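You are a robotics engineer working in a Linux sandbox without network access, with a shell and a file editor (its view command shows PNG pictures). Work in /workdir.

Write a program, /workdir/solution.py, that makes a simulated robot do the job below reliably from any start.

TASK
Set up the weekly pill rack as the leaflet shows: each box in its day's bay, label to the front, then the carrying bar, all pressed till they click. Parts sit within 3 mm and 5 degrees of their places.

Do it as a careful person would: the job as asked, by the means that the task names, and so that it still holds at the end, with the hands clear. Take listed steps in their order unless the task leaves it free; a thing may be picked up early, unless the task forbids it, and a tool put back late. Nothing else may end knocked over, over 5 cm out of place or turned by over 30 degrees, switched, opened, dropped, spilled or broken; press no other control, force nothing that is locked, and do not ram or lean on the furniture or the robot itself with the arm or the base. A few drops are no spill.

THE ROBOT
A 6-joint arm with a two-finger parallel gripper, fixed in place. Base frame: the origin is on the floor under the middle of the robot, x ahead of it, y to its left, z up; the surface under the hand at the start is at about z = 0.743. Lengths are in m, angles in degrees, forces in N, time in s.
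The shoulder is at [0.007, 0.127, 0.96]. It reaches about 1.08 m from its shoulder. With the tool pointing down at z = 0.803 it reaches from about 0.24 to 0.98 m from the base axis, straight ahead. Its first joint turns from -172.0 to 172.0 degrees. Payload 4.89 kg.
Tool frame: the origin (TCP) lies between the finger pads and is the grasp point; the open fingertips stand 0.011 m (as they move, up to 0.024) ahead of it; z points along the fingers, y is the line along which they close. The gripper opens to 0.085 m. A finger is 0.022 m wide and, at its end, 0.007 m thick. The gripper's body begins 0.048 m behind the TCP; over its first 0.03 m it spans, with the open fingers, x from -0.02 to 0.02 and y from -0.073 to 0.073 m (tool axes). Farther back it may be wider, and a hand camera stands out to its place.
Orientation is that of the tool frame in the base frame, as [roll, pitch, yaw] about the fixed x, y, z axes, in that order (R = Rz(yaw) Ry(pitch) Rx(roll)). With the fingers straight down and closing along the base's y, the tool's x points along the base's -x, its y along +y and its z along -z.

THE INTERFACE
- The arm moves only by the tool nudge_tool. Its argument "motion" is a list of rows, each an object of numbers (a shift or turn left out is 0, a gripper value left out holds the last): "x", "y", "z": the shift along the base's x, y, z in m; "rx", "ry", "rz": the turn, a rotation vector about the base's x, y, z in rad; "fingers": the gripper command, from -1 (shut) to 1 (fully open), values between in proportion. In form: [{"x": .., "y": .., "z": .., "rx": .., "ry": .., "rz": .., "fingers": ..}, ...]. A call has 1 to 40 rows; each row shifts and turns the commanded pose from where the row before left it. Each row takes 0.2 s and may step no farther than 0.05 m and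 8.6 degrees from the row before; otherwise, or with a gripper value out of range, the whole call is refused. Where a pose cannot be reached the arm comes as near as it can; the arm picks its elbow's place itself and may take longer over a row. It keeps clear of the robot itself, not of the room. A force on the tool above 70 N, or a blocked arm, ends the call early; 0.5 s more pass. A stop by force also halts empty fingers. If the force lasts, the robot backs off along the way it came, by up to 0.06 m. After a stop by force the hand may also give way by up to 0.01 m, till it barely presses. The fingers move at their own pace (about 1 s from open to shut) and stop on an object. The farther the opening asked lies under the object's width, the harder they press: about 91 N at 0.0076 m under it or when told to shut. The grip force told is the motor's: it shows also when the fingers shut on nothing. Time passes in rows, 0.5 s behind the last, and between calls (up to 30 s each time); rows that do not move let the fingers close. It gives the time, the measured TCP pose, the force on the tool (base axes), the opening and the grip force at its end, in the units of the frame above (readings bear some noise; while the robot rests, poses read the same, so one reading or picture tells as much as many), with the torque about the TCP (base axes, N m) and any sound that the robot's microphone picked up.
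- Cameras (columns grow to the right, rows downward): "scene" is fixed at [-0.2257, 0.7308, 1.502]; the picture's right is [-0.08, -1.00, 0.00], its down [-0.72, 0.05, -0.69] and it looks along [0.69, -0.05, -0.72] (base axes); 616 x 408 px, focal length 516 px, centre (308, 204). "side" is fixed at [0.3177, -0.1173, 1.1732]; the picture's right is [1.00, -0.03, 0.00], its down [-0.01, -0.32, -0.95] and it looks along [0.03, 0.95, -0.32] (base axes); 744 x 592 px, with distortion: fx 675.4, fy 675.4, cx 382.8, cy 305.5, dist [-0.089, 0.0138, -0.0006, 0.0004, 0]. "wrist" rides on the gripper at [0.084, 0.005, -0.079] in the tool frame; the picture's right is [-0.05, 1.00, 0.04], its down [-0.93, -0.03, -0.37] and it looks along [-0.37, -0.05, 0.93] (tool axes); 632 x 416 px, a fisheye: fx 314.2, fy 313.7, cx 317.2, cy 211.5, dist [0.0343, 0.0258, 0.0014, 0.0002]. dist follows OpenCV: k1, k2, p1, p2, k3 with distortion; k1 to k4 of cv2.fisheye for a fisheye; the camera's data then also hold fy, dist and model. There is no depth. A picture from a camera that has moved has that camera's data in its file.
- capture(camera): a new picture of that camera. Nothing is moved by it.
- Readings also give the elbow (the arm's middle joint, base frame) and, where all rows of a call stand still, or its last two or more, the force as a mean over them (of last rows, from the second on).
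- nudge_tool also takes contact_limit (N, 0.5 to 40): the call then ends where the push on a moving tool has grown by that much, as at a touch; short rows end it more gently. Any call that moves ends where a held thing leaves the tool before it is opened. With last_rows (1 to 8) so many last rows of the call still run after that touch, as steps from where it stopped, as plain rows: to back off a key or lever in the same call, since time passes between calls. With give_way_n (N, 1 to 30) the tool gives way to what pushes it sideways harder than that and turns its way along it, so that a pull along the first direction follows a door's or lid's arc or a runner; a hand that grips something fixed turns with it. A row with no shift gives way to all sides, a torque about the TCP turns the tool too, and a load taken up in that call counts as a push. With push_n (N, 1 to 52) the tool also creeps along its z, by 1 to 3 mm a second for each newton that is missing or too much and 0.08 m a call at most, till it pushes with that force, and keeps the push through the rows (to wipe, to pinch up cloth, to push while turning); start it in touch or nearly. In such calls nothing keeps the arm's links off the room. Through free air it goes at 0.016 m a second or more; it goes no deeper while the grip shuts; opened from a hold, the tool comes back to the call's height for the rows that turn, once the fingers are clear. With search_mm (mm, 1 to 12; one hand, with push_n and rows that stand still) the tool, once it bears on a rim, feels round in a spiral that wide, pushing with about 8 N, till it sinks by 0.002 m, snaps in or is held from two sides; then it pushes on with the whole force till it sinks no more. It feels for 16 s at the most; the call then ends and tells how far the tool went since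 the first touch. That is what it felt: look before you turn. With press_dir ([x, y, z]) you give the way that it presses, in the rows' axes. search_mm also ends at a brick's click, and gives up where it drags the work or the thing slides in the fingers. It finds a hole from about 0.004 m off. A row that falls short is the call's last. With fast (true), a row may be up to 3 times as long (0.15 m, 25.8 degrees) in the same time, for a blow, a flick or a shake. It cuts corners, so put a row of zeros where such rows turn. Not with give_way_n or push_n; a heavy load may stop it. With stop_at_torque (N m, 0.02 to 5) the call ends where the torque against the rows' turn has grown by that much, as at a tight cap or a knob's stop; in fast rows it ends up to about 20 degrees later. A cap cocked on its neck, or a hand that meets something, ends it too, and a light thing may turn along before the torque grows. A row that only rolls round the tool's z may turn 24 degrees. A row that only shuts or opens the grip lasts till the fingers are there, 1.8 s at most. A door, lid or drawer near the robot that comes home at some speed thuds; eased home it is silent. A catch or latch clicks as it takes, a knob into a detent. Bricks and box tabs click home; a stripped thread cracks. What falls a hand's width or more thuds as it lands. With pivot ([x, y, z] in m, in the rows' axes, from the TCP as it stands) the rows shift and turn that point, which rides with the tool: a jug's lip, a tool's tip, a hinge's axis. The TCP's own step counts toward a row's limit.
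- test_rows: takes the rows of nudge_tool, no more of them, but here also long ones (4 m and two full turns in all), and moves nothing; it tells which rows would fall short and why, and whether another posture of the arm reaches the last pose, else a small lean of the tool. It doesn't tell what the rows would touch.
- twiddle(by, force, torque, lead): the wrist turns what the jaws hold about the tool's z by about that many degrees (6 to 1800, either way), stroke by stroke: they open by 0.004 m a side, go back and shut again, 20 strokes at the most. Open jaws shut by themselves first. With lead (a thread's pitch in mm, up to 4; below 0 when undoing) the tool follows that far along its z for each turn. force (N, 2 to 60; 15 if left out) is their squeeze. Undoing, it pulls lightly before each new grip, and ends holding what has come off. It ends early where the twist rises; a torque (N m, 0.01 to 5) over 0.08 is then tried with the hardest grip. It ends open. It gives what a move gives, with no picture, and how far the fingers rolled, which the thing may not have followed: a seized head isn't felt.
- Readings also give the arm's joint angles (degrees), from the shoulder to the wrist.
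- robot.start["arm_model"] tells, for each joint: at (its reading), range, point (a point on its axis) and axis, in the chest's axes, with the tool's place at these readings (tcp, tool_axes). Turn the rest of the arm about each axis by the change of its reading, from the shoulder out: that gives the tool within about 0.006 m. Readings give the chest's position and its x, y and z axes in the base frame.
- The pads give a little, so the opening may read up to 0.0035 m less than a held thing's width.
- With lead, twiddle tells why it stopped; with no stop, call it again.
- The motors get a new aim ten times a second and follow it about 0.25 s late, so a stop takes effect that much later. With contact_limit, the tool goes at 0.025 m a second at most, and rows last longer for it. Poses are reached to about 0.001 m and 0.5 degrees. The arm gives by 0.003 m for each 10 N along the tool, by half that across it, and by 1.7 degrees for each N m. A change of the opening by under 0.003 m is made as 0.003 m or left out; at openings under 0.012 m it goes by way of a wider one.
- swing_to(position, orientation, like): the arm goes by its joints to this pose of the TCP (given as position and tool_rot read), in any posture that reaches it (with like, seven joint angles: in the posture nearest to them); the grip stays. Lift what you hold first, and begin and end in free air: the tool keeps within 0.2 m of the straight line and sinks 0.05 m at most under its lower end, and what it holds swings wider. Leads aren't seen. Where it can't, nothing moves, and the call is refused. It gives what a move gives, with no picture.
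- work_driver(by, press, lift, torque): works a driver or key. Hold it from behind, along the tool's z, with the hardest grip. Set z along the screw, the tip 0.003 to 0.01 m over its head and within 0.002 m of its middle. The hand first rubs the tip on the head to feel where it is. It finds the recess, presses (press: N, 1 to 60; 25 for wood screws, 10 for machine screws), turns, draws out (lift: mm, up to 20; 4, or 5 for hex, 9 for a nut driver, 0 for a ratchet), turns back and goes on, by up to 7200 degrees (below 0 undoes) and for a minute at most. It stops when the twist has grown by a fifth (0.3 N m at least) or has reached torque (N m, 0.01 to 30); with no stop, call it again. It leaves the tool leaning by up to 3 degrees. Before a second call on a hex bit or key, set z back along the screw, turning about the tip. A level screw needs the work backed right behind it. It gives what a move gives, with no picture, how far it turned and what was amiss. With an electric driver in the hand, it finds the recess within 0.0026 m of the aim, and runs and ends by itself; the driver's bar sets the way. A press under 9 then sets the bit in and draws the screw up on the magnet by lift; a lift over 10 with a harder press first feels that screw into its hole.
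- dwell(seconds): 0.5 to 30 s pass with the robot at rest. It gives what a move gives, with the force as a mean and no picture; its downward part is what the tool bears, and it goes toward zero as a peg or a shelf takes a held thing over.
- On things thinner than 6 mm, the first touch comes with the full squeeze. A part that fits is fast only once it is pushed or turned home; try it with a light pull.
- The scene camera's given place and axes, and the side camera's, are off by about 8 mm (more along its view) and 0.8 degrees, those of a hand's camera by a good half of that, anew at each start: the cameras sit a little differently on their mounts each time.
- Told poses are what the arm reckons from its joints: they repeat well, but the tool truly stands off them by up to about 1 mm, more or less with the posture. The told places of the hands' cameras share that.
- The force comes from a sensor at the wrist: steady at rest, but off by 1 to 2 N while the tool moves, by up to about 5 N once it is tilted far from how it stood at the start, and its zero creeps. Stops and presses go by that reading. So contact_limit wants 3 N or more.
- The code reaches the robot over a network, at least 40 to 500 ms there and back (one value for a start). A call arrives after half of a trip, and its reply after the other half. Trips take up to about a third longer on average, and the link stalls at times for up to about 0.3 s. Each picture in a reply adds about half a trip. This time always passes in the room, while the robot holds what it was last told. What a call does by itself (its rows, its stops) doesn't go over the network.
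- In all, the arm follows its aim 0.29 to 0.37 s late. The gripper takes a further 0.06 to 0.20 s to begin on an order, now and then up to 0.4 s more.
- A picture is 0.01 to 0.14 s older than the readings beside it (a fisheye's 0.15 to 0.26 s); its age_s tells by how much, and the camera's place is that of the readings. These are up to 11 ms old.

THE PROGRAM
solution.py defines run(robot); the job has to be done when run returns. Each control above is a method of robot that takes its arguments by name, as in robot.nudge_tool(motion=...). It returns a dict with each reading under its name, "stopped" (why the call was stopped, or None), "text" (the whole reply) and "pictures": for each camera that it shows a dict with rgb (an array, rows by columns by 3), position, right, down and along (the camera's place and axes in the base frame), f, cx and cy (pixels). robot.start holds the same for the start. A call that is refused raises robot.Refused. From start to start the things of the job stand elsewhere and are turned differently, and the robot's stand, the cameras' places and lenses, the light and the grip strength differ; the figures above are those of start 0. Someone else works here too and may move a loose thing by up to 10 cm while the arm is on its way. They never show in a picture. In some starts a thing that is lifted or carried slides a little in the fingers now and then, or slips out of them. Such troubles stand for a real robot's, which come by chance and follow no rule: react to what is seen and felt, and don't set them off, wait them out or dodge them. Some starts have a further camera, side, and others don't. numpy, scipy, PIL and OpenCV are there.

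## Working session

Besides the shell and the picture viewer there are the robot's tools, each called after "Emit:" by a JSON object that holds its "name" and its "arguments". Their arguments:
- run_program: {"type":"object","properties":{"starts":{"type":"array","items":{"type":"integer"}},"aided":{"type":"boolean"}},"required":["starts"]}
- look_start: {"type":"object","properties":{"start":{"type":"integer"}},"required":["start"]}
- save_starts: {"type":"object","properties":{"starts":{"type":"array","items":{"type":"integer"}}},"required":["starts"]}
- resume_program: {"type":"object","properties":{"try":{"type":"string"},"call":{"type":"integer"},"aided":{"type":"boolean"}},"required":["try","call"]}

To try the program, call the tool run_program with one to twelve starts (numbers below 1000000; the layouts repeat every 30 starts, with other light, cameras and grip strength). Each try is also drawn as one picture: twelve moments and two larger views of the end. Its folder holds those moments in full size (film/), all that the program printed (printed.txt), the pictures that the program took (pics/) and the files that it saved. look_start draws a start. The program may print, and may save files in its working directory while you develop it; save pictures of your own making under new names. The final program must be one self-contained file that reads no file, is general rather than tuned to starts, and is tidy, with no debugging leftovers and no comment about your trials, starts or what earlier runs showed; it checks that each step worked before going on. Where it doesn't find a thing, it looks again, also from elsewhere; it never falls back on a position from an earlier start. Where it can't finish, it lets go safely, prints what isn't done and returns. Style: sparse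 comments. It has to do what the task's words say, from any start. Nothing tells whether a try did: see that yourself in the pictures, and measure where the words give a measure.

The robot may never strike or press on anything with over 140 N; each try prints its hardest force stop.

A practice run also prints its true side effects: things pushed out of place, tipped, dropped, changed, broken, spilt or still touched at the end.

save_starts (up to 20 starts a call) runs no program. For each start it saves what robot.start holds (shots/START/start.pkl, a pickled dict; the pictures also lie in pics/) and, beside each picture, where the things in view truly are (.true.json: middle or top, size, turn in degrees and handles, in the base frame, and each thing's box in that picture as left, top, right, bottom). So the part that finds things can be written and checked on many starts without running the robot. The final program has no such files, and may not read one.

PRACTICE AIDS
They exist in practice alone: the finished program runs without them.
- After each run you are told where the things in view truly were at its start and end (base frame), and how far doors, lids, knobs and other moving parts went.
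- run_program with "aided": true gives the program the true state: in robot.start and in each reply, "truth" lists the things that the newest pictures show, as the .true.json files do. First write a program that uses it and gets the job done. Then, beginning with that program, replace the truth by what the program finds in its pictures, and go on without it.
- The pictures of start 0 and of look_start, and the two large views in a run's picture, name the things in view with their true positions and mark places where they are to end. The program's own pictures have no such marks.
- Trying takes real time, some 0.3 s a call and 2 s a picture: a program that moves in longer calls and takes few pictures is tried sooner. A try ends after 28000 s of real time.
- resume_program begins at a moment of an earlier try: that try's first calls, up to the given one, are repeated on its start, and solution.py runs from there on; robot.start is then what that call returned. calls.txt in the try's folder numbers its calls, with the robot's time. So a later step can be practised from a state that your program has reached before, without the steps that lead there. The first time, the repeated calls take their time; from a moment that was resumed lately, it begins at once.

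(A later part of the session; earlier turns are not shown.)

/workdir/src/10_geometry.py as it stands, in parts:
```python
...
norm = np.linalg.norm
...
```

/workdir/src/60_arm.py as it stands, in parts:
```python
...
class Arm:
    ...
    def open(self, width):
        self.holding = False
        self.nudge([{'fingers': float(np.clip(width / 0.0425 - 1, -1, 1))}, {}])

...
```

```bash
cd /workdir && cat src/70_job.py rec.py drop.py
```

```text
# ---------------------------------------------------------------- keeping track of the things

class Scene:
    """What is known of the rack and the parts, and the looks that renew it."""

    def __init__(self, arm):
        self.arm = arm
        self.rack, self.scale = None, 1.0
        self.strip, self.portrait = [], None
        self.hues = HUES.copy()
        self.parts = {}
        self.seated = set()

    @property
    def ahead(self):
        return bearing(self.rack[:3, 1])

    @property
    def level(self):
        return self.rack[2, 3]

    def seat(self, part):
        return self.rack @ pose(self.scale * (SHOULDER * Z if part == BAR else (part - 3) * PITCH * X + (FLOOR + BOX[2]) * Z))

    def in_seat(self, part, T):
        d = gap(self.seat(part), T @ pose(yaw=np.pi * (part == BAR and T[:3, 0] @ self.rack[:3, 0] < 0)))
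        return norm(d[:2]) < 3 * MM and abs(d[2]) < 4 * MM and norm(d[3:]) < 5 * DEG

    def loaded_rack(self, T, scale):
        return rack_blocks(T, scale) + [b for part in self.seated for b in model(part)[1](T @ inv(self.rack) @ self.seat(part), scale)]

    def blocks(self, without=None):
        loose = [b for part, T in self.parts.items() if part != without for b in model(part)[1](T, self.scale)]
        return self.loaded_rack(self.rack, self.scale) + loose

    def mask(self, view, part):
        return colour_mask(view, self.hues[part], HUE_WIDTHS[part], SATURATIONS[part])

    def find_rack(self):
        arm = self.arm
        for direction in (None, 0, 30, 60, 90, 60, 30, 0, -30, -60, -90):
            if direction is None:
                T = rack_in([View(picture) for picture in arm.robot.start['pictures'].values()])
            else:
                view = arm.look_at(place(pose(yaw=direction * DEG), [0.7, 0, TABLE_Z]), direction * DEG, 0.47)
                T = rack_in([view, View(arm.robot.capture(camera='scene')['pictures']['scene'])])
            if T is not None:
                T = rack_in([arm.look_at(np.r_[T[:2, 3], TABLE_Z], bearing(T[:3, 3]), 0.42)])
            if T is not None and self.measure_rack(T):
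                return
            arm.rise(TABLE_Z + 0.33)
        raise Setback('the rack is nowhere to be seen')

    def measure_rack(self, T):
        """Views the rack from all sides, for its pose and size and the camera's true mount."""
        views, seen = [], []
        for x, heading, distance, lean in ((0, 90, .26, 0), (0, 90, .2, 30), (-.03, 0, .2, 25), (0, 0, .2, -15),
                                           (0, 180, .2, -15), (.03, 180, .2, 25), (0, 90, .2, 0)):
            T = pose(T[:3, 3], bearing(T[:3, 0]))
            views.append(self.arm.look_at(place(T, [x, 0, RIM]), bearing(T[:3, 0]) + heading * DEG, distance, lean * DEG))
            fit = spot_rack(views[-1], T, leeway(20, 20, 0, 1.5))
            if not seen and fit.support < 0.6:
                return False
            seen.append(fit.pose)
            T = seen[0]
        fit, scale, mount = calibrate(views, seen)
        note('rack', fit.support, scale * 100, mount * 1000)
        if fit.support < 0.85:
            return False
        self.rack, self.scale, self.arm.mount, self.arm.area = fit.pose, scale, mount, fit.pose
        board = place(self.rack, grid(np.linspace(-0.1, 0.1, 40), [0.045, 0.055], [0]))
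        grey = np.median(views[0].sample(views[0].rgb, board), 0)
        self.arm.balance = grey.mean() / grey
        self.portrait = top_picture(views[-1], self.rack @ pose(RIM * Z), 0.16, 0.056)
        self.strip = [lettering(views[-1], self.rack @ pose(scale * np.array([(day - 3) * PITCH, -0.0408, FLOOR])), scale, 17, 8)
                      for day in range(7)]
        return True

    def fit_rack(self, view, T, blocks=()):
        fit = refine([view], rack_edges(self.seated), self.loaded_rack, T, self.scale, leeway(3, 0, 0, 1.5), blocks, (7, 4, 3, 2))
        note('  rack fit', fit.support, fit.count, show(self.rack, fit.pose))
        return fit

    def check_rack(self):
        """Renews the rack's pose; if it has been moved, looks for it from higher up."""
        T = self.rack
        for side in (0, 0.1, -0.1, None):
            view = self.arm.look_at(place(T, RIM * Z), bearing(T[:3, 1]), 0.2)
            fit = self.fit_rack(view, T)
            if fit.support > 0.6:
                self.rack = fit.pose
                self.portrait = top_picture(view, self.rack @ pose(RIM * Z), 0.16, 0.056)
                return view
            if side is not None:
                view = self.arm.look_at(place(self.rack, side * X), self.ahead, 0.42)
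                T = find_again(view, self.portrait, self.rack @ pose(RIM * Z), 0.32) @ pose(-RIM * Z)
        raise Setback('the rack is no longer to be seen')

    def day_scores(self, view, T):
        """How well a box's print matches each day on the strip, less a penalty for a wrong colour."""
        label = lettering(view, T @ pose(LABEL_MIDDLE * self.scale), 0.78 * self.scale, 14, 6)
        text = np.array([cv2.matchTemplate(day, label, cv2.TM_CCOEFF_NORMED).max() for day in self.strip])
        return text - np.clip(np.abs(wrap(hue(lid_colour(view, T, self.scale)) - HUES[:7])) - 12 * DEG, 0, 0.3)

    def sight(self, p, distance, radius):
        """Looks at a place and notes the upright boxes around it."""
        view = self.arm.look_at(p, self.ahead, distance)
        found = {}
        for fit in upright_boxes(view, pose([*p[:2], self.level]), radius, radius, self.scale, self.loaded_rack(self.rack, self.scale)):
            scores = self.day_scores(view, fit.pose)
            day = int(scores.argmax())
            note('  day', day, np.sort(scores)[::-1][:2], fit.support)
            if scores[day] > 0.4 and day not in self.seated and day not in found:
                found[day] = fit.pose
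                self.hues[day] = hue(lid_colour(view, fit.pose, self.scale))
        self.parts.update(found)
        return view, found

    def survey(self):
        for x in (-0.22, 0.22):
            self.sight(place(self.rack, [x, 0.04, 0.02]), 0.26, 0.2)
        with suppress(Setback):
            self.locate(BAR)

    def leads(self, part, view, p):
        """Poses in a view that have the part's colour and size, the likeliest first."""
        region = pose([*p[:2], self.level + 0.02])
        if part == BAR:
            return streaks(view, self.mask(view, part), region)
        others = [T[:2, 3] for other, T in {**self.parts, **{i: self.seat(i) for i in self.seated}}.items() if other != part]
        found = [(merit - 0.3 * any(norm(q[:2] - o) < 0.015 for o in others), q)
                 for merit, q in blobs(view, self.mask(view, part), region, 0.25)]
        return [pose(q) for merit, q in sorted(found, key=lambda pair: -pair[0]) if merit > 0.2 and self.arm.trespass(q) < 0.03]

    def examine(self, part, near):
        """Views a part from several sides, for its pose however it lies."""
        if part == BAR:
            across = bearing(near[:3, 1] * np.sign(near[:3, 1] @ self.rack[:3, 1]))
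            views = [self.arm.look_at(near[:3, 3], across, 0.22, lean * DEG) for lean in (0, 30)]
            fit = spot_bar(views, [self.mask(v, part) for v in views], near, self.scale, self.blocks(part))
        else:
            views = [self.arm.look_at(near[:3, 3], self.ahead + a * DEG, 0.2, lean * DEG) for a, lean in ((-70, 20), (0, 15), (70, 20))]
            fit = spot_box(views, [self.mask(v, part) for v in views], near[:3, 3], self.scale, self.blocks(part))
        note(' examined', fit.support, fit.count, place(inv(self.rack), fit.pose[:3, 3]) * 1000, fit.pose[2, :3])
        return views, fit

    def locate(self, part, thorough=True):
        """Finds the part anew, first where it last was, and returns the views that show it."""
        places = list(place(self.rack, np.r_[grid([0, -0.22, 0.22], [0.08], [0.02]), grid([0.3, 0, -0.3], [-0.1], [0.02]),
                                            grid([-0.38, 0, 0.38], [0.03], [0.02])]))
        last = self.parts.pop(part, None)
        if last is not None:
            places.insert(0, np.r_[last[:2, 3], self.level + 0.02])
        for i, p in enumerate(places):
            close = i == 0 and last is not None and not thorough
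            view, found = (self.arm.look_at(p, self.ahead, 0.26), {}) if part == BAR else self.sight(p, *((0.19, 0.1) if close else (0.26, 0.2)))
            if close and part in found:
                return [view]
            for near in ([found[part]] if part in found else self.leads(part, view, p)[:2]):
                views, fit = self.examine(part, near)
                if fit.support > 0.55:
                    self.parts[part] = fit.pose
                    return views
            if part in found:
                return [view]
        raise Setback('it is nowhere to be seen')


# ---------------------------------------------------------------- the job

class Job:
    def __init__(self, robot):
        self.arm = Arm(robot)
        self.scene = Scene(self.arm)
        self.part = self.grip = self.held = self.held_seen = None
        self.unsure = set()
        self.balked = []

    def spare_place(self, part):
        scene = self.scene
        line = grid(np.linspace(-1, 1, 15) * (0.15 if part == BAR else 0.04), [-0.03, 0, 0.03, 0.06], [0.02])
        spots = [scene.rack @ pose([x, -0.18, 0]) for x in (0, 0.06, -0.06, 0.12, -0.12)]
        return max(spots, key=lambda T: min(clearance(place(T, line), scene.blocks(part)), 0.03))[:3, 3]

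    def choose_grip(self, part, to_seat):
        """The easiest grip that has room, or None."""
        scene = self.scene
        T = scene.parts[part]
        floor = min(scene.level, lowest(model(part)[1](T, scene.scale)))
        blocks = scene.blocks(part) + [block(pose(floor * Z), [-2, -2, -1], [2, 2, 0])]
        limit = self.arm.trespass(T[:3, 3] + 0.04 * scene.rack[:3, 1]) + 0.01
        best, least = None, np.inf
        for G, width, cost in sorted(pinches(part, T, scene.scale), key=lambda pinch: pinch[2]):
            held = inv(G) @ T
            direct = to_seat and T[2, 2] > np.cos(6 * DEG) and abs(held[1, 1]) > 0.99 and held[2, 2] < -np.cos(11 * DEG)
            alike = sum(norm(gap(G, F)[:3]) < 0.02 and abs(G[:3, 1] @ F[:3, 1]) > 0.9 for F in self.balked)
            cost += 0.02 * abs(posture(G)[1]) + (not direct) + 0.8 * alike
            if cost > least or not reachable(G) or not reachable(nudged(G, 0.07 * Z)):
                continue
            aside, extra = (None, 0) if direct else min(restings(part, held, scene.rack), key=lambda r: r[1], default=(None, np.inf))
            for slack in (13 * MM, 7 * MM):
                hull = place(G, self.arm.hull(width, slack))
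                room, beyond = clearance(hull, blocks), self.arm.trespass(hull)
                total = cost + extra + 30 * (13 * MM - slack) + 100 * max(4 * MM - room, 0) + 50 * beyond
                if total < least and room > MM and beyond < limit:
                    best, least = Grip(G, width, slack, aside), total
        note(' grip', least, *([] if best is None else [best.width * 1000, best.slack * 1000, best.tool[2, :3], best.aside is not None and best.aside[2, :3]]))
        return best

    def pick_up(self, part, grip, views):
        arm, scene = self.arm, self.scene
        edges, body = model(part)
        T = scene.parts[part]
        arm.open(grip.width + grip.slack)
        arm.move(nudged(grip.tool, 0.068 * way_up(grip.tool)))
        view = arm.look()
        tilt = 0 if np.abs(T[2, :3]).max() > np.cos(0.1 * DEG) else 2
        fit = refine(views + [view], edges, body, T, scene.scale, leeway(3, 3, tilt, 3), scene.blocks(part))
        there = support([view], edges, fit.pose, scene.scale, scene.blocks(part) + body(fit.pose, scene.scale))
        note(' above', fit.support, there.support, there.count, show(T, fit.pose))
        if there.support < 0.5:
            raise Setback('it is no longer where it was seen')
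        scene.parts[part] = fit.pose
        truth_note(self, part, fit.pose)
        G = fit.pose @ inv(T) @ grip.tool
        self.unsure.add(part)
        if arm.feel(G):
            self.balked.append(G)
            raise Setback('the hand met something on its way down')
        arm.settle(G)
        arm.grasp(grip.width)
        self.part, self.grip, self.held = part, grip, inv(G) @ fit.pose
        self.held[[0, 2], 3] = (inv(arm.tool) @ fit.pose)[[0, 2], 3]
        note(' grasped', arm.opening / scene.scale * 1000, arm.squeeze, self.held[:3, 3] * 1000)

    def lift(self):
        arm, scene = self.arm, self.scene
        bottom = lowest(model(self.part)[1](arm.tool @ self.held, scene.scale))
        arm.rise(arm.tool[2, 3] + max(scene.level + CARRY - bottom, 0))

    def fit_held(self, view, T):
        spread = np.array([4 * MM, 0.5 * MM, 4 * MM, 0.3 * DEG, 5 * DEG, 0.3 * DEG])
        fit = refine([view.within(view.tool)], *model(self.part), T, self.scene.scale, spread, reaches=(10, 5, 3, 2))
        note(' in hand', fit.support, fit.count, gap(T, fit.pose)[:3] / MM, gap(T, fit.pose)[3:] / DEG)
        truth_note(self, self.part, view.tool @ self.held)
        if fit.support < 0.6:
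            raise Setback('it does not sit in the fingers as it should')
        return fit.pose

    def check_held(self):
        """Makes sure that the right part is in the fingers, and the right way round."""
        view = self.arm.look()
        self.held_seen = self.fit_held(view, self.held)
        if self.part != BAR:
            scores = self.scene.day_scores(view, view.tool @ self.held_seen)
            note('  held day', scores)
            if scores.argmax() != self.part or scores.max() < 0.4:
                raise Setback('its label does not read right')

    def follow_slide(self, view):
        """Takes account of any sliding in the fingers; depth is seen less surely than sideways shifts."""
        seen = self.fit_held(view, self.held_seen)
        d = gap(self.held_seen, seen)
        sight = unit(seen[:3, 3] - self.arm.camera[:3, 3])
        if norm(np.cross(d[:3] * [1, 0, 1], sight)) > MM or norm(d[:3]) > 3.5 * MM or abs(d[4]) > 3 * DEG:
            note(' SLID')
            self.held, self.held_seen = nudged(self.held, d * [1, 0, 1, 0, 1, 0]), seen

    def set_aside(self, turned):
        """Sets the held part down on a free place in front of the rack."""
        arm, scene = self.arm, self.scene
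        self.lift()
        T = nudged(turned, self.spare_place(self.part) - (turned @ self.held)[:3, 3] * [1, 1, 0])
        T[2, 3] += scene.level - lowest(model(self.part)[1](T @ self.held, scene.scale))
        arm.move(nudged(arm.tool, gap(arm.tool, T)[:3] * [1, 1, 0]), 0.02)
        arm.move(nudged(T, CARRY * Z), 0.02)
        touched = arm.feel(nudged(T, -0.02 * Z))
        note(' set aside', touched, (arm.tool[2, 3] - T[2, 3]) * 1000)
        scene.parts[self.part] = arm.tool @ self.held
        arm.open(arm.opening + 0.02)
        arm.move(nudged(arm.tool, 0.05 * way_up(arm.tool)), 0.01)
        self.stand_clear()

    def stand_clear(self):
        self.arm.unload()
        self.arm.rise(self.scene.level + 0.13)
        self.arm.open(0.085)

    def tool_at_seat(self, lift):
        seat = self.scene.seat(self.part)
        if self.part == BAR and seat[:3, 0] @ (self.arm.tool @ self.held)[:3, 0] < 0:
            seat = seat @ pose(yaw=np.pi)
        return nudged(seat @ inv(self.held), lift * Z)

    def insert(self):
        arm, scene = self.arm, self.scene
        self.lift()
        arm.move(self.tool_at_seat(CARRY - (SHOULDER if self.part == BAR else FLOOR)), 0.02)
        view = arm.look()
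        self.follow_slide(view)
        rack = scene.fit_rack(view, scene.rack, model(self.part)[1](arm.tool @ self.held, scene.scale))
        if rack.support < 0.5 or norm(gap(scene.rack, rack.pose) * [1, 1, 0, 0, 0, 0.1]) > 2 * MM:
            raise Setback('the rack has moved')
        if self.part != BAR:
            if arm.feel(self.tool_at_seat(0.017)):
                raise Setback('something is in the way of the bay')
            self.follow_slide(arm.look())
        arm.settle(self.tool_at_seat(0.017))
        arm.feel(self.tool_at_seat(-0.005))
        note(' lowered', show(self.tool_at_seat(0), arm.tool), arm.force)
        if arm.tool[2, 3] > self.tool_at_seat(0.005)[2, 3]:
            arm.nudge([{}] * 6, push_n=12, search_mm=4)
            note(' SEARCHED', show(self.tool_at_seat(0), arm.tool), arm.force)
            arm.unload()
            self.follow_slide(arm.look())
            if arm.tool[2, 3] > self.tool_at_seat(0.005)[2, 3]:
                raise Setback('it did not go into its place')
        scene.parts[self.part] = arm.tool @ self.held
        arm.open(arm.opening + 0.012)

    def press(self, part, clicks):
        """Presses on the part with shut fingers, harder and harder till it clicks."""
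        arm, scene = self.arm, self.scene
        top = place(scene.seat(part), scene.scale * (BAR_TOP if part == BAR else BOX[2]) * Z)
        home = hand(top + fingertip(0) * Z, scene.ahead)
        arm.rise(home[2, 3] + (0.012 if part == BAR else 0.025))
        arm.open(0.004)
        arm.move(hand(np.r_[top[:2], arm.tool[2, 3]], scene.ahead))
        if not arm.feel(nudged(home, -0.005 * Z)) or arm.tool[2, 3] > home[2, 3] + 0.0055:
            raise Setback('it does not lie in its place')
        note(' touch', (arm.tool[2, 3] - home[2, 3]) * 1000)
        for force in (15, 25, 35, 45, 52, 58):
            arm.push(force)
            note(' press', force, arm.force, (arm.tool[2, 3] - home[2, 3]) * 1000, arm.clicks - clicks)
            if arm.clicks > clicks:
                break
        self.stand_clear()
        if arm.clicks == clicks:
            raise Setback('it did not click')

    def confirm(self, part):
        scene = self.scene
        others = scene.blocks(part)
        scene.seated.add(part)
        try:
            fit = refine([scene.check_rack()], *model(part), scene.seat(part), scene.scale, leeway(2, 1, 0.5, 2), others)
            note(' seated', fit.support, fit.count, show(scene.seat(part), fit.pose))
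            if fit.support < 0.55 or not scene.in_seat(part, fit.pose):
                raise Setback('it is not seen in its place')
        except Setback:
            scene.seated.remove(part)
            raise
        del scene.parts[part]
        self.unsure.discard(part)

    def clear_away(self, part):
        views = self.scene.locate(part)
        grip = self.choose_grip(part, False)
        if grip is None:
            raise Setback('there is no room for the fingers')
        self.pick_up(part, grip, views)
        self.set_aside(grip.aside)
        self.scene.locate(part)

    def advance(self, part):
        """Takes the part to its seat, or else a step that makes this possible."""
        arm, scene = self.arm, self.scene
        views = scene.locate(part, part == BAR or part in self.unsure)
        grip = self.choose_grip(part, True)
        if grip is None:
            middle = scene.parts[part][None, :3, 3]
            gaps = {other: clearance(middle, model(other)[1](T, scene.scale)) for other, T in scene.parts.items() if other != part}
            if min(gaps.values(), default=1) > 0.07:
                raise Setback('there is no room for the fingers')
            return self.clear_away(min(gaps, key=gaps.get))
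        self.pick_up(part, grip, views)
        if grip.aside is not None:
            return self.set_aside(grip.aside)
        self.check_held()
        clicks = arm.clicks
        if scene.in_seat(part, scene.parts[part]) and arm.feel(nudged(arm.tool, 0.008 * Z)):
            arm.open(arm.opening + 0.012)  # it resists a light pull, so it is already fast
            self.stand_clear()
        else:
            self.insert()
            self.press(part, clicks)
        self.confirm(part)

    def recover(self):
        """Frees the hand after a setback and makes sure of the rack again."""
        arm, scene = self.arm, self.scene
        arm.unload()
        if arm.holding:
            self.set_aside(min(restings(self.part, self.held, scene.rack), key=lambda r: r[1])[0])
        elif self.part in scene.parts:
            scene.parts[self.part] = arm.tool @ self.held
        self.stand_clear()
        scene.check_rack()

    def fit(self, part):
        trouble = None
        for _ in range(ATTEMPTS):
            try:
                if trouble:
                    self.recover()
                trouble = self.part = None
                self.advance(part)
            except (Setback, self.arm.robot.Refused) as setback:
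                trouble = setback
                self.unsure.add(part)
                print(f'{NAMES[part]}: {setback}')
                note('SETBACK', setback)
            if part in self.scene.seated:
                return
        self.recover()
        raise Setback(f'{NAMES[part]} could not be fitted')


def run(robot):
    job = Job(robot)
    try:
        job.scene.find_rack()
        job.scene.survey()
        for part in range(len(NAMES)):
            note(NAMES[part])
            job.fit(part)
    except (Setback, robot.Refused) as setback:
        print(f'Stopped: {setback}')
    left = [name for part, name in enumerate(NAMES) if part not in job.scene.seated]
    print('Not done: ' + ', '.join(left) if left else 'All seven boxes and the carrying bar have clicked home.')


import pickle as _pk
_run = run
_LOG = []
np.set_printoptions(suppress=True, linewidth=200, precision=2)


def note(*a):
    print(f'[{len(_LOG) - 1}]', *[round(float(x), 2) if isinstance(x, (float, np.floating)) else x for x in a], file=open('notes.txt', 'a'))


def show(A, B):
    d = gap(np.eye(4), inv(A) @ B)
    return np.r_[d[:3] / MM, d[3:] / DEG]


def truth_note(job, part, T):
    key = 'car' if part == BAR else DAYS[part][:3].lower()
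    for t in _LOG[-1][2].get('truth') or []:
        if t['name'][:3] == key:
            c = place(T, Z * 0.0219 * job.scene.scale) if part == BAR else T[:3, 3]
            note('   truth-est (tool axes)', (np.array(t['centre']) - c) @ job.arm.tool[:3, :3] * 1000, t['tilt'])


class _Rec:
    def __init__(self, robot):
        self._r = robot; self.start = robot.start; self.Refused = robot.Refused
        _LOG.append(('start', {}, robot.start))

    def __getattr__(self, name):
        def f(**kw):
            r = getattr(self._r, name)(**kw)
            _LOG.append((name, kw, r))
            if r.get('heard'): note('   heard', r['heard'])
            if 'stopped' in r and r['stopped'] and 'as much as was asked' not in r['stopped']: note('   STOPPED', r['stopped'])
            return r
        return f


def run(robot):
    try:
        _run(_Rec(robot))
    finally:
        _pk.dump(_LOG, open('log.pkl', 'wb'))


# test harness: lets go of things on the way
_DROP = dict(box=0.6, bar=1.0, most=1, tilt=40)
_count = {}
_insert = Job.insert


def _dropping_insert(self):
    rng = np.random.default_rng(int(self.scene.scale * 1e7) + len(_LOG))
    arm = self.arm
    if _count.get(self.part, 0) < _DROP['most'] and rng.random() < _DROP['bar' if self.part == BAR else 'box']:
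        _count[self.part] = _count.get(self.part, 0) + 1
        self.lift()
        T = self.tool_at_seat(CARRY - (SHOULDER if self.part == BAR else FLOOR))
        T = nudged(arm.tool, gap(arm.tool, T) * min(rng.uniform(0.2, 1.15), 1) * [1, 1, 1, 0, 0, self.part == BAR])
        if self.part != BAR:
            T = nudged(tipped(T, rng.uniform(0, _DROP['tilt']) * DEG, rotate(self.scene.rack, np.array([rng.uniform(-2, 2), 1, 0]))), 0.015 * Z)
        else:
            T = tipped(T, rng.uniform(0, _DROP['tilt']) * DEG, self.scene.rack[:3, 1])
        arm.move(T, 0.02)
        note('DROP')
        arm.nudge([{'fingers': 0.6, 'x': rng.uniform(-.01, .01), 'y': rng.uniform(-.01, .01)}] * 3 + [{}] * 4)
    _insert(self)


Job.insert = _dropping_insert
```

```bash
cd /workdir && ls runs && for r in 010_start3 010_start21 011_start5 011_start17 011_start14; do echo == $r; grep -n -B12 "SEARCHED" runs/$r/notes.txt | grep -v "  day\|held day" | cut -c1-150; done | head -150
```

```text
003_start3
004_start3
005_start3
005_start4
006_start0
006_start1
006_start11
006_start12
006_start15
006_start19
006_start2
006_start23
006_start24
006_start26
006_start7
006_start8
007_start0
008_start0
009_start10
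009_start13
009_start17
009_start3
009_start5
009_start6
010_start21
010_start3
011_start14
011_start17
011_start5
011_start9
== 010_start3
166-[278]    truth-est (tool axes) [-0.18 -0.65 -1.11] 0
167-[281]  grasped 49.36 42.9 [-0.24  0.   22.21]
168-[282]  in hand 0.97 65 [-1.26  0.1   1.29] [-0.15  0.97 -0.13]
169-[282]    truth-est (tool axes) [-0.14  0.62 -1.11] 0
171-[285]  in hand 0.99 66 [ 0.12 -0.18 -0.33] [-0.1  -0.28 -0.06]
172-[285]    truth-est (tool axes) [-0.43  0.15 -1.8 ] 0
173-[285]   rack fit 0.84 51 [ 1.52  0.53 -0.    0.    0.   -0.2 ]
174-[287]  in hand 0.93 62 [ 0.22 -0.07 -0.14] [-0.29 -0.41  0.07]
175-[287]    truth-est (tool axes) [ 0.49  0.76 -1.41] 0
176-[292]  lowered [-0.5   0.44 -6.42 -0.4  -0.2   0.22] [ 0.4  0.2 -0.3]
177-[293]    STOPPED stopped in row 6: it sank and bears again, or is held from two sides; the commanded pose is now the measured one
178:[293]  SEARCHED [-2.11  0.06 -0.52 -0.4   0.5   0.03] [0.2 0.5 1.2]
== 010_start21
15-[38]  grasped 50.23 47.9 [-0.17 -0.   22.12]
16-[39]  in hand 0.87 68 [0.05 0.4  0.81] [ 0.37 -0.11 -0.09]
17-[39]    truth-est (tool axes) [-0.17  0.31 -2.62] 0
19-[42]  in hand 0.99 76 [-0.38 -0.11 -0.31] [-0.1   0.38  0.02]
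20-[42]    truth-est (tool axes) [ 0.59 -0.37 -2.78] 0
21-[42]   rack fit 0.91 106 [-1.37  0.06 -0.    0.   -0.   -0.01]
22-[44]  in hand 0.92 71 [-0.21 -0.2  -0.24] [-0.15  0.48  0.03]
23-[44]    truth-est (tool axes) [ 0.13 -0.1  -3.14] 0
24-[45]  lowered [-1.55 -0.03 -5.71 -0.02 -0.2  -0.17] [-0.5  0.4  0.2]
25-[46]    heard snap
26-[46]    STOPPED stopped in row 6: it sank and bears again, or is held from two sides; the commanded pose is now the measured one
27:[46]  SEARCHED [-1.55 -0.25  1.52 -0.01  0.   -0.07] [-0.7  0.5  0.9]
--
198-[340]    truth-est (tool axes) [-0.53  0.24 -1.33] 0
199-[346]  grasped 50.23 46.9 [ 0.07  0.   22.33]
200-[347]  in hand 0.95 78 [-0.54  0.15  1.83] [-0.32  0.98 -0.05]
201-[347]    truth-est (tool axes) [-0.54  0.26 -1.33] 0
203-[350]  in hand 0.97 78 [-0.55  0.09 -0.28] [-0.11  0.16 -0.  ]
204-[350]    truth-est (tool axes) [-0.51  0.7  -2.33] 0
205-[350]   rack fit 0.99 66 [ 1.61 -0.23 -0.    0.    0.   -0.09]
206-[352]  in hand 0.92 70 [-0.6  -0.02  0.56] [-0.24  0.23  0.01]
207-[352]    truth-est (tool axes) [-0.57  0.2  -1.53] 0
208-[354]  lowered [ 0.01  0.24 -7.21 -0.   -0.1  -0.06] [ 0.2 -1.6  0. ]
209-[355]    STOPPED stopped in row 6: it sank and bears again, or is held from two sides; the commanded pose is now the measured one
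210:[355]  SEARCHED [-1.75 -3.47 -1.01 -1.2   0.29  0.54] [0.3 0.1 1.4]
== 011_start5
141-[270]    truth-est (tool axes) [0.34 0.24 0.03] 0
142-[273]  grasped 49.37 18.4 [ 0.7   0.   21.48]
143-[274]  in hand 0.87 55 [-2.42  0.22  1.62] [ 0.07  1.01 -0.01]
144-[274]    truth-est (tool axes) [-1.26 -0.55  0.02] 0
146-[277]  in hand 0.97 74 [ 0.78  0.06 -1.1 ] [ 0.39  0.12 -0.14]
147-[277]    truth-est (tool axes) [-1.46 -0.   -0.09] 1
148-[277]   rack fit 0.92 141 [ 0.02  0.02 -0.    0.    0.   -0.02]
149-[279]  in hand 0.93 68 [ 0.96 -0.15 -1.04] [ 0.37  0.48 -0.08]
150-[279]    truth-est (tool axes) [-1.74  0.15  0.41] 1
151-[284]  lowered [ 0.62  0.45 -8.17  0.1   0.03  0.17] [-0.1  0.1 -0.5]
152-[285]    STOPPED stopped in row 6: it sank and bears again, or is held from two sides; the commanded pose is now the measured one
153:[285]  SEARCHED [ 1.98 -0.55 -1.56 -0.8  -0.97 -0.43] [-0.1 -0.8  0.4]
== 011_start17
257-[473]    truth-est (tool axes) [-0.52  0.09  0.45] 0
258-[479]  grasped 49.79 21.4 [ 0.01  0.   21.85]
259-[480]  in hand 0.97 73 [-0.43 -0.12  1.03] [ 0.49  0.33 -0.27]
260-[480]    truth-est (tool axes) [-0.52 -0.2   0.45] 0
262-[483]  in hand 0.94 64 [-0.29  0.08 -0.08] [ 0.04 -0.23  0.02]
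263-[483]    truth-est (tool axes) [ 0.02 -0.36 -0.05] 1
264-[483]   rack fit 0.8 65 [ 1.03 -0.4  -0.    0.    0.    0.06]
265-[485]  in hand 0.93 67 [-0.21 -0.19  0.49] [ 0.29  0.26 -0.05]
266-[485]    truth-est (tool axes) [ 0.35 -0.06 -0.15] 0
267-[489]  lowered [ 0.31  0.36 -6.68 -0.1  -0.2  -0.03] [-0.3  0.   0. ]
268-[490]    STOPPED stopped in row 6: it sank and bears again, or is held from two sides; the commanded pose is now the measured one
269:[490]  SEARCHED [ 3.32  0.65 -1.78  0.   -0.9   0.57] [-1.1  1.5  1.8]
== 011_start14
62-[109]  in hand 1.0 62 [-0.78  0.33  0.98] [-0.39  0.43  0.1 ]
63-[109]    truth-est (tool axes) [ 1.43 -0.03  0.21] 0
65-[113]  in hand 0.97 61 [ 0.62 -0.27 -0.4 ] [-0.22  0.19 -0.03]
66-[113]    truth-est (tool axes) [ 0.31 -0.12 -0.08] 0
67-[113]   rack fit 0.89 143 [-0.98  0.02  0.    0.    0.   -0.1 ]
68-[115]  in hand 0.75 49 [-4.84 -0.38  4.79] [-0.06 -2.18  0.02]
69-[115]    truth-est (tool axes) [-0.36  0.41  0.03] 0
70-[115]  SLID
71-[119]  lowered [-0.93 -0.27 -6.28  0.17 -0.18 -0.18] [ 0.2 -1.3  0.7]
72-[120]    heard snap
73-[120]    STOPPED stopped in row 6: it sank and bears again, or is held from two sides; the commanded pose is now the measured one
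74:[120]  SEARCHED [-4.57 -0.1   5.73  0.03 -0.88  0.21] [ 0.9 -0.3  1.8]
```

```bash
cd /workdir && cat prep.py mk_dbg.sh pic.py calls.py moved.py t_tum.py; ls runs/010_start3 | head -20
```

```text
from lib import *
import pickle, glob
np.set_printoptions(suppress=True,linewidth=200,precision=2)
def views_of(log,mount=np.zeros(6)):
    V=[];last=None
    for n,kw,r in log:
        if 'position' in r: last=r
        if n=='capture' and kw['camera']=='wrist':
            T=pose(last['position']); T[:3,:3]=Rotation.from_euler('xyz',last['tool_rot'],degrees=True).as_matrix()
            V.append(View(r['pictures']['wrist'],mount,T,last['gripper_width']))
    return V
if __name__=='__main__':
    out={}
    for d in sorted(glob.glob('runs/00[56]_start*')):
        log=pickle.load(open(d+'/log.pkl','rb')); V=views_of(log)
        tr={t['name'][:3]:t for n,k,r in log for t in r['truth']}
        T=pose(tr['wei']['centre'][:2]+[tr['wei']['foot_top_z'][0]],tr['wei']['yaw']*DEG)@pose(.009*Y)
        seen=[spot_rack(v,[T],1.0,leeway(20,20,0,1.5)).pose for v in V[1:8]]
        fit,scale,mount=calibrate(V[1:8],seen)
        out[d]=(fit.pose,scale,mount,tr)
    pickle.dump(out,open('cal.pkl','wb'))
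cat src/[1234]*.py > lib.py; sed -i 's/^        if score > 1.. and/        DBG.append([p, score, T])\n&/; s/^            if fit.support > 0.6 and/            DBG[-1] += [fit.support, fit.count, label.support, label.count]\n&/; 2i DBG = []' lib.py
import pickle,sys,cv2
from mont import mont
L=pickle.load(open('runs/'+sys.argv[1]+'/log.pkl','rb'))
ims=[]
for i in map(int,sys.argv[4:]):
    while L[i][0]!='capture': i+=1
    im=list(L[i][2]['pictures'].values())[0]['rgb'][:,:,::-1].copy(); cv2.putText(im,str(i),(5,25),0,.8,(0,255,255),2); ims.append(im)
cv2.imwrite('tmp/a.png',mont(ims,int(sys.argv[2]),float(sys.argv[3])))
import pickle,sys,numpy as np
L=pickle.load(open('runs/'+sys.argv[1]+'/log.pkl','rb'))
ids=[]
for a in sys.argv[2:]:
    ids+=range(int(a.split('-')[0]),int(a.split('-')[-1])+1)
for i in ids:
    n,k,r=L[i]
    if n=='capture': print(i,'capture'); continue
    m=k.get('motion',[])
    print(i,len(m),np.round([sum(x.get(a,0) for x in m)*1000 for a in 'xyz'],1),{a:b for a,b in k.items() if a!='motion'},r['time'],r['position'],r['tool_rot'],r['force'],r['moment'],r['gripper_width'],r['grasp_force'],(r['stopped'] or '')[:60],r.get('heard',''))
import pickle,sys,numpy as np
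L=pickle.load(open('runs/'+sys.argv[1]+'/log.pkl','rb'))
last={}
for i,(n,k,r) in enumerate(L):
    for t in r.get('truth') or []:
        key=t['name'][:3]
        if key in sys.argv[2:]:
            if key not in last: print(i,t)
            if key in last and np.linalg.norm(np.subtract(t['centre'],last[key][1]['centre']))>.0015: print(last[key][0],'->',i,key,t['centre'],t['yaw'],t['tilt'],r.get('position'),r.get('tool_rot'))
            last[key]=(i,t)
from prep import *
import time, lib
L=pickle.load(open('runs/010_start3/log.pkl','rb'))
m=np.array([ 1.32 , 1.82, 14.24 ,-5.2  , 0.9 , -0.31])*MM; s=0.9948
V=dict(zip([i for i,l in enumerate(L) if l[0]=='capture'],views_of(L,m)))
K=list(V)
R=pose([0.508,0.52,0.739],-51.3*DEG)@pose(.009*Y)
for last in (86,93,101,118,140):
    ids=K[K.index(last)-2:K.index(last)+1]
    t=[t for t in L[ids[1]][2]['truth'] if t['name'][:3]=='tue'][0]
    vs=[V[i] for i in ids]
    t0=time.time()
    f=spot_box(vs,[colour_mask(v,22*DEG,13*DEG,.54) for v in vs],np.array(t['centre'])+[.01,.01,-.015],s,rack_blocks(R,s))
    print(t['centre'],t['yaw'],t['tilt'],'|',f.pose[:3,3]*1000,bearing(f.pose[:3,0])/DEG,np.arccos(f.pose[2,2])/DEG,f.support,time.time()-t0)
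from mont import mont
ims=[]
for last in (93,140):
    ids=K[K.index(last)-2:K.index(last)+1]
    t=[t for t in L[ids[1]][2]['truth'] if t['name'][:3]=='tue'][0]
    for i in ids:
        v=V[i]; u=v.project(np.array(t['centre'])).astype(int); sl=np.s_[u[1]-80:u[1]+80,u[0]-80:u[0]+80]
        ims+= [v.rgb[sl][:,:,::-1].astype('uint8'), np.dstack([colour_mask(v,22*DEG,13*DEG,.54)[sl]*255]*3).astype('uint8')]
cv2.imwrite('tmp/a.png',mont(ims,6,1.2))
calls.txt
film
film.png
log.pkl
notes.txt
pics
printed.txt
solution.py
```

```bash
cd /workdir && grep -h "lowered" runs/01*/notes.txt | cut -c1-90 | head -60; python calls.py 011_start17 484-492; python calls.py 010_start21 351-357
```

```text
[45]  lowered [-1.55 -0.03 -5.71 -0.02 -0.2  -0.17] [-0.5  0.4  0.2]
[73]  lowered [-0.14  0.53  0.49 -0.1   0.3  -0.26] [ 0.1  0.  -0.2]
[124]  lowered [-0.12  0.18 -2.54  0.   -0.   -0.24] [-0.3 -0.5  0.7]
[219]  lowered [ 0.53  0.24 -1.75 -0.1  -0.3   0.24] [-0.5 -1.3  1.2]
[290]  lowered [-0.39 -0.29 -0.72  0.1   0.    0.43] [ 0.3 -0.4 -1.6]
[324]  lowered [-1.52 -0.42  1.77 -0.1  -0.1  -0.16] [ 0.2 -2.5 -0.8]
[354]  lowered [ 0.01  0.24 -7.21 -0.   -0.1  -0.06] [ 0.2 -1.6  0. ]
[389]  lowered [ 0.92  0.31 -3.91 -0.1   0.28  0.08] [-0.6 -1.4 -0.2]
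[45]  lowered [ 0.09  0.43 -0.73 -0.2   0.   -0.03] [0.4 0.  1.3]
[161]  lowered [-0.1  -0.15 -1.9  -0.2   0.   -0.21] [0.1 0.7 1. ]
[194]  lowered [ 0.03 -0.06 -1.92 -0.2   0.2   0.05] [0.3 0.2 0.4]
[223]  lowered [ 0.06 -0.37 -1.25  0.2  -0.1   0.42] [ 0.6 -0.2  1.1]
[260]  lowered [ 0.   -0.14 -1.29 -0.1   0.2  -0.16] [ 0.5 -0.3  1.3]
[292]  lowered [-0.5   0.44 -6.42 -0.4  -0.2   0.22] [ 0.4  0.2 -0.3]
[322]  lowered [ 0.83 -0.28 -1.59 -0.1   0.21  0.03] [ 0.  -0.7  0.6]
[360]  lowered [-0.27 -0.   -2.8   0.    0.1  -0.19] [ 0.3  0.1 -0.3]
[89]  lowered [-0.07 -0.12 -0.53 -0.2   0.03  0.45] [-1.6 -1.4  0.3]
[119]  lowered [-0.93 -0.27 -6.28  0.17 -0.18 -0.18] [ 0.2 -1.3  0.7]
[94]  lowered [ 0.33 -0.4  -1.74 -0.   -0.01  0.19] [0.3 0.  0.7]
[200]  lowered [-0.12 -0.07 -1.66  0.3   0.28 -0.13] [0.3 0.5 1.6]
[235]  lowered [-0.01  0.4  -2.19  0.    0.1  -0.26] [-0.2  0.7  1.2]
[317]  lowered [-0.44  0.08 -2.24 -0.1   0.11 -0.  ] [-0.1  0.7  1.2]
[354]  lowered [-0.27  0.65 -1.49  0.3   0.    0.07] [0.  0.7 1.6]
[454]  lowered [ 0.72  0.15 -2.08  0.2  -0.4   0.14] [-0.4  0.1  1.4]
[489]  lowered [ 0.31  0.36 -6.68 -0.1  -0.2  -0.03] [-0.3  0.   0. ]
[545]  lowered [ 0.19  0.23 -1.91 -0.2   0.1   0.07] [-0.5 -0.4  0.6]
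[134]  lowered [-0.25  0.16 -1.79  0.1  -0.18 -0.11] [ 0.3 -0.7  1.3]
[163]  lowered [-0.08  0.22 -2.27  0.2   0.    0.13] [1.1 0.2 2. ]
[284]  lowered [ 0.62  0.45 -8.17  0.1   0.03  0.17] [-0.1  0.1 -0.5]
[319]  lowered [ 0.1   0.06 -2.02 -0.2   0.1   0.04] [ 0.2 -0.5  0.4]
[482]  lowered [ 0.46  0.18 -0.74  0.3  -0.2  -0.17] [ 0.3 -0.4 -0.7]
[589]  lowered [ 0.    0.01 -1.72  0.2  -0.1   0.16] [ 0.  -0.5 -0.2]
[697]  lowered [ 0.34 -0.33 -1.44  0.4  -0.12  0.02] [-0.4  0.2  0. ]
[886]  lowered [ 0.03  0.19 -1.2   0.1  -0.3   0.18] [-0.3 -0.2  0.4]
[45]  lowered [-0.15  0.18 -1.18 -0.   -0.   -0.11] [ 0.1 -0.2  0.8]
[152]  lowered [-0.18 -0.07 -1.84 -0.2   0.1   0.19] [0.1 0.5 1.2]
[190]  lowered [-0.02 -0.03 -1.96  0.    0.    0.23] [-0.5  0.9  0.9]
[223]  lowered [-0.14  0.2  -1.41  0.3   0.    0.01] [0.5 0.3 0.6]
484 13 [  0.3  -0.2 -40.5] {'contact_limit': 4} 1001.4 [0.5578, 0.4092, 0.8047] [179.9, 0.2, -50.3] [-0.7, 0.2, 0.4] [0.0, -0.11, 0.03] 0.049 21.6  
485 capture
486 3 [ 0.1 -0.6  0.6] {} 1003.0 [0.5575, 0.4082, 0.8058] [179.9, 0.2, -50.3] [-0.3, 0.5, 0.4] [-0.04, -0.06, 0.03] 0.049 21.6  
487 3 [ 0.4  0.4 -0.5] {} 1004.4 [0.5585, 0.4084, 0.8048] [-179.8, -0.2, -50.3] [-0.7, 0.2, 0.5] [-0.02, -0.13, 0.03] 0.049 21.7  
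488 3 [-0.6  0.2  0.5] {} 1005.8 [0.5581, 0.4086, 0.8054] [-179.8, -0.2, -50.3] [-0.6, 0.4, 0.3] [-0.04, -0.1, 0.02] 0.049 21.3  
489 8 [ -0.2  -0.  -22.1] {'contact_limit': 4} 1007.4 [0.5578, 0.4081, 0.795] [179.9, 0.2, -50.3] [-0.3, 0.0, 0.0] [-0.03, -0.14, 0.01] 0.049 21.7 stopped in row 5: the force on the tool changed by as much a 
490 6 [0 0 0] {'push_n': 12, 'search_mm': 4} 1015.0 [0.5595, 0.4056, 0.7901] [-180.0, 0.9, -50.9] [-1.1, 1.5, 1.8] [-0.04, -0.05, 0.03] 0.049 21.3 stopped in row 6: it sank and bears again, or is held from t 
491 capture
492 2 [0 0 0] {} 1016.7 [0.5594, 0.4056, 0.7901] [-180.0, 0.9, -50.8] [-0.6, 0.4, 0.7] [-0.06, -0.09, 0.03] 0.0609 0.1  
351 13 [ -0.2  -0.6 -40.2] {'contact_limit': 4} 700.1 [0.5405, 0.5832, 0.8028] [-180.0, 0.0, 136.2] [-0.8, -0.9, -0.1] [0.13, -0.11, 0.02] 0.0485 46.8  
352 capture
353 3 [-0.5  1.  -0. ] {} 701.8 [0.5401, 0.584, 0.8027] [-180.0, 0.0, 136.2] [-1.0, -0.8, -0.3] [0.12, -0.14, 0.02] 0.0485 46.2  
354 8 [ -0.1   0.2 -21.9] {'contact_limit': 4} 703.5 [0.5402, 0.5844, 0.793] [-180.0, 0.1, 136.2] [0.2, -1.6, 0.0] [0.1, -0.08, -0.01] 0.0485 47.0 stopped in row 5: the force on the tool changed by as much a 
355 6 [0 0 0] {'push_n': 12, 'search_mm': 4} 709.5 [0.5389, 0.5805, 0.7868] [178.8, -0.3, 135.6] [0.3, 0.1, 1.4] [0.1, -0.01, 0.0] 0.0485 47.1 stopped in row 6: it sank and bears again, or is held from t 
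356 capture
357 2 [0 0 0] {} 711.2 [0.539, 0.5804, 0.7868] [178.8, -0.3, 135.6] [0.1, -0.6, 0.1] [0.1, 0.01, 0.0] 0.0607 0.1  
```

```bash
cd /workdir && python - <<'E'
import pickle
L=pickle.load(open('runs/011_start17/log.pkl','rb'))
for i in (489,490): print(L[i][2]['text'][:900]); print()
for i in (483,485,489,490,491,500,505):
    print(i,[(t['name'],t['centre'],t['yaw']) for t in L[i][2].get('truth') or [] if t['name'][:3]=='wei'])
E
```

```text
time: 1007.4
position: [0.5578, 0.4081, 0.795]
tool_rot: [179.9, 0.2, -50.3]
force: [-0.3, 0.0, 0.0]
moment: [-0.03, -0.14, 0.01]
gripper_width: 0.049
grasp_force: 21.7
joint angles: [27.3, 35.3, 0.0, 98.1, 133.3, 89.8, -102.4]
elbow: [0.2751, 0.119, 1.3072]
joints allow a turn about the tool's z of: [270.0, -70.0]
chest position: [0.0, -0.0001, 0.96]
chest axes: [[1.0, 0.0, 0.0], [0.0, 1.0, 0.0], [0.0, 0.0, 1.0]]
stopped in row 5: the force on the tool changed by as much as was asked; the commanded pose now lies on the row's line, as far along as the tool got

time: 1015.0
position: [0.5595, 0.4056, 0.7901]
tool_rot: [-180.0, 0.9, -50.9]
force: [-1.1, 1.5, 1.8]
mean force: [-1.06, -0.73, 7.67]
moment: [-0.04, -0.05, 0.03]
gripper_width: 0.049
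grasp_force: 21.3
joint angles: [26.7, 35.7, 0.0, 98.4, 133.8, 89.2, -102.4]
elbow: [0.278, 0.1179, 1.305]
joints allow a turn about the tool's z of: [270.0, -70.0]
the tool went since the first touch: [0.0014, -0.0026, 0.0002]
chest position: [0.0, -0.0001, 0.96]
chest axes: [[1.0, -0.0001, 0.0], [0.0001, 1.0, 0.0], [0.0, 0.0, 1.0]]
stopped in row 6: it sank and bears again, or is held from two sides; the commanded pose is now the measured one

483 [('weighted week rack', [0.485, 0.482, 0.77], -50.0)]
485 [('weighted week rack', [0.485, 0.482, 0.77], -50.0)]
489 [('weighted week rack', [0.485, 0.482, 0.77], -50.0)]
490 [('weighted week rack', [0.486, 0.481, 0.77], -50.0)]
491 [('weighted week rack', [0.486, 0.481, 0.77], -50.0)]
500 [('weighted week rack', [0.486, 0.481, 0.77], -50.0)]
505 [('weighted week rack', [0.486, 0.481, 0.77], -50.0)]
```

```bash
cd /workdir && cat > slides.py <<'E'
import pickle,sys,glob,numpy as np
from scipy.spatial.transform import Rotation
np.set_printoptions(suppress=True,precision=1,linewidth=200)
for d in sys.argv[1:]:
    L=pickle.load(open(d+'/log.pkl','rb')); ref=None; last=None; free=0
    for i,(n,k,r) in enumerate(L):
        if 'position' not in r: continue
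        R=Rotation.from_euler('xyz',r['tool_rot'],degrees=True).as_matrix(); p=np.array(r['position'])
        hold=r['grasp_force']>5 and r['gripper_width']>0.008
        if not hold:
            if ref is not None and 'fingers' not in str(k): print(d,i,'LOST',ref[0][:8],'after',i-ref[2],'calls', (r['stopped'] or '')[:40], r['position'])
            ref=None; continue
        T=[t for t in r.get('truth') or [] if 'box' in t['name'] or 'bar' in t['name']]
        if not T: continue
        t=min(T,key=lambda t:np.linalg.norm(t['centre']-p)); q=(t['centre']-p)@R*1000
        if ref is None: ref=(t['name'],q,i,t['tilt'])
        elif np.linalg.norm(q-ref[1])>1.8 and t['name']==ref[0]:
            print(d,i,t['name'][:8],q-ref[1],t['tilt'],r['force'],r['grasp_force'],{a:b for a,b in k.items() if a!='motion'}); ref=(t['name'],q,ref[2])
E
python slides.py runs/008* runs/009* runs/010* runs/011*; python calls.py 010_start3 346-356
```

```text
runs/009_start3 60 LOST tuesday  after 3 calls stopped in row 17: the held thing left t [0.4713, 0.5791, 0.8375]
runs/009_start3 123 LOST thursday after 2 calls stopped in row 6: the held thing left th [0.5036, 0.7493, 0.8369]
runs/010_start3 74 LOST tuesday  after 3 calls stopped in row 11: the held thing left t [0.5378, 0.4965, 0.8408]
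runs/010_start3 317 sunday p [ 0.5 -0.1  2.2] 0 [0.2, -0.4, -0.2] 42.0 {}
runs/011_start14 114 tuesday  [-1.8  0.4 -0.2] 0 [0.1, -0.8, 0.4] 34.6 {'contact_limit': 4}
runs/011_start14 122 tuesday  [ 1.4 -0.4  1.4] 16 [0.0, -0.9, -4.5] 33.6 {}
runs/011_start5 52 monday p [-0.5  0.3  3.6] 0 [0.3, 0.2, -0.2] 19.3 {}
runs/011_start5 210 LOST wednesda after 2 calls stopped in row 6: the held thing left th [0.4153, 0.4451, 0.8367]
runs/011_start5 255 LOST wednesda after 2 calls stopped in row 6: the held thing left th [0.3535, 0.3831, 0.8425]
runs/011_start5 747 carrying [0.1 0.6 3.4] 83 [-0.5, 1.6, -2.6] 31.4 {}
runs/011_start5 749 LOST carrying after 3 calls stopped in row 9: the held thing left th [0.3581, 0.3844, 0.8408]
346 19 [  0.4   0.2 -67.1] {'contact_limit': 4} 662.3 [0.6257, 0.5938, 0.7811] [179.8, -0.2, 137.4] [-0.1, 0.0, 0.7] [-0.01, 0.0, 0.02] 0.0255 0.1  
347 3 [ 0.6  0.5 -1.2] {} 663.6 [0.6267, 0.5946, 0.7795] [-179.7, 0.0, 137.0] [0.4, -0.2, 0.5] [0.03, 0.06, 0.0] 0.0255 0.2  
348 3 [-0.4 -0.3  0.4] {} 665.0 [0.6258, 0.5946, 0.7796] [179.8, 0.2, 137.3] [0.0, -0.3, 0.1] [0.04, 0.02, 0.0] 0.0255 0.1  
349 3 [ 0.5 -0.3  0.3] {} 666.3 [0.6268, 0.5943, 0.7806] [179.8, 0.2, 137.3] [0.1, -0.4, 0.2] [0.04, 0.03, 0.02] 0.0255 0.0  
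350 3 [-0.5 -0.  -0.7] {} 667.6 [0.6256, 0.5935, 0.7796] [180.0, -0.3, 137.3] [0.6, -0.6, 0.3] [0.08, 0.1, 0.02] 0.0255 0.0  
351 2 [0 0 0] {} 669.8 [0.6256, 0.5935, 0.7797] [-180.0, -0.3, 136.8] [0.0, -0.8, 0.4] [0.08, 0.05, 0.02] 0.0133 39.6  
352 capture
353 8 [ 0.   0.  65.5] {} 672.3 [0.6257, 0.5935, 0.8448] [-180.0, -0.3, 136.8] [0.4, -0.2, -0.9] [0.01, 0.07, 0.0] 0.0133 39.2  
354 10 [-110.4  -67.3   -0.4] {} 675.0 [0.5152, 0.5265, 0.8442] [-179.7, 0.2, 129.0] [0.5, -0.2, -0.6] [0.05, 0.09, 0.01] 0.0133 38.9  
355 capture
356 3 [ 0.1 -0.3 -6. ] {} 676.5 [0.5152, 0.5264, 0.8382] [179.8, -0.1, 128.5] [0.4, -0.4, -0.3] [0.06, 0.08, 0.0] 0.0133 39.0  
```

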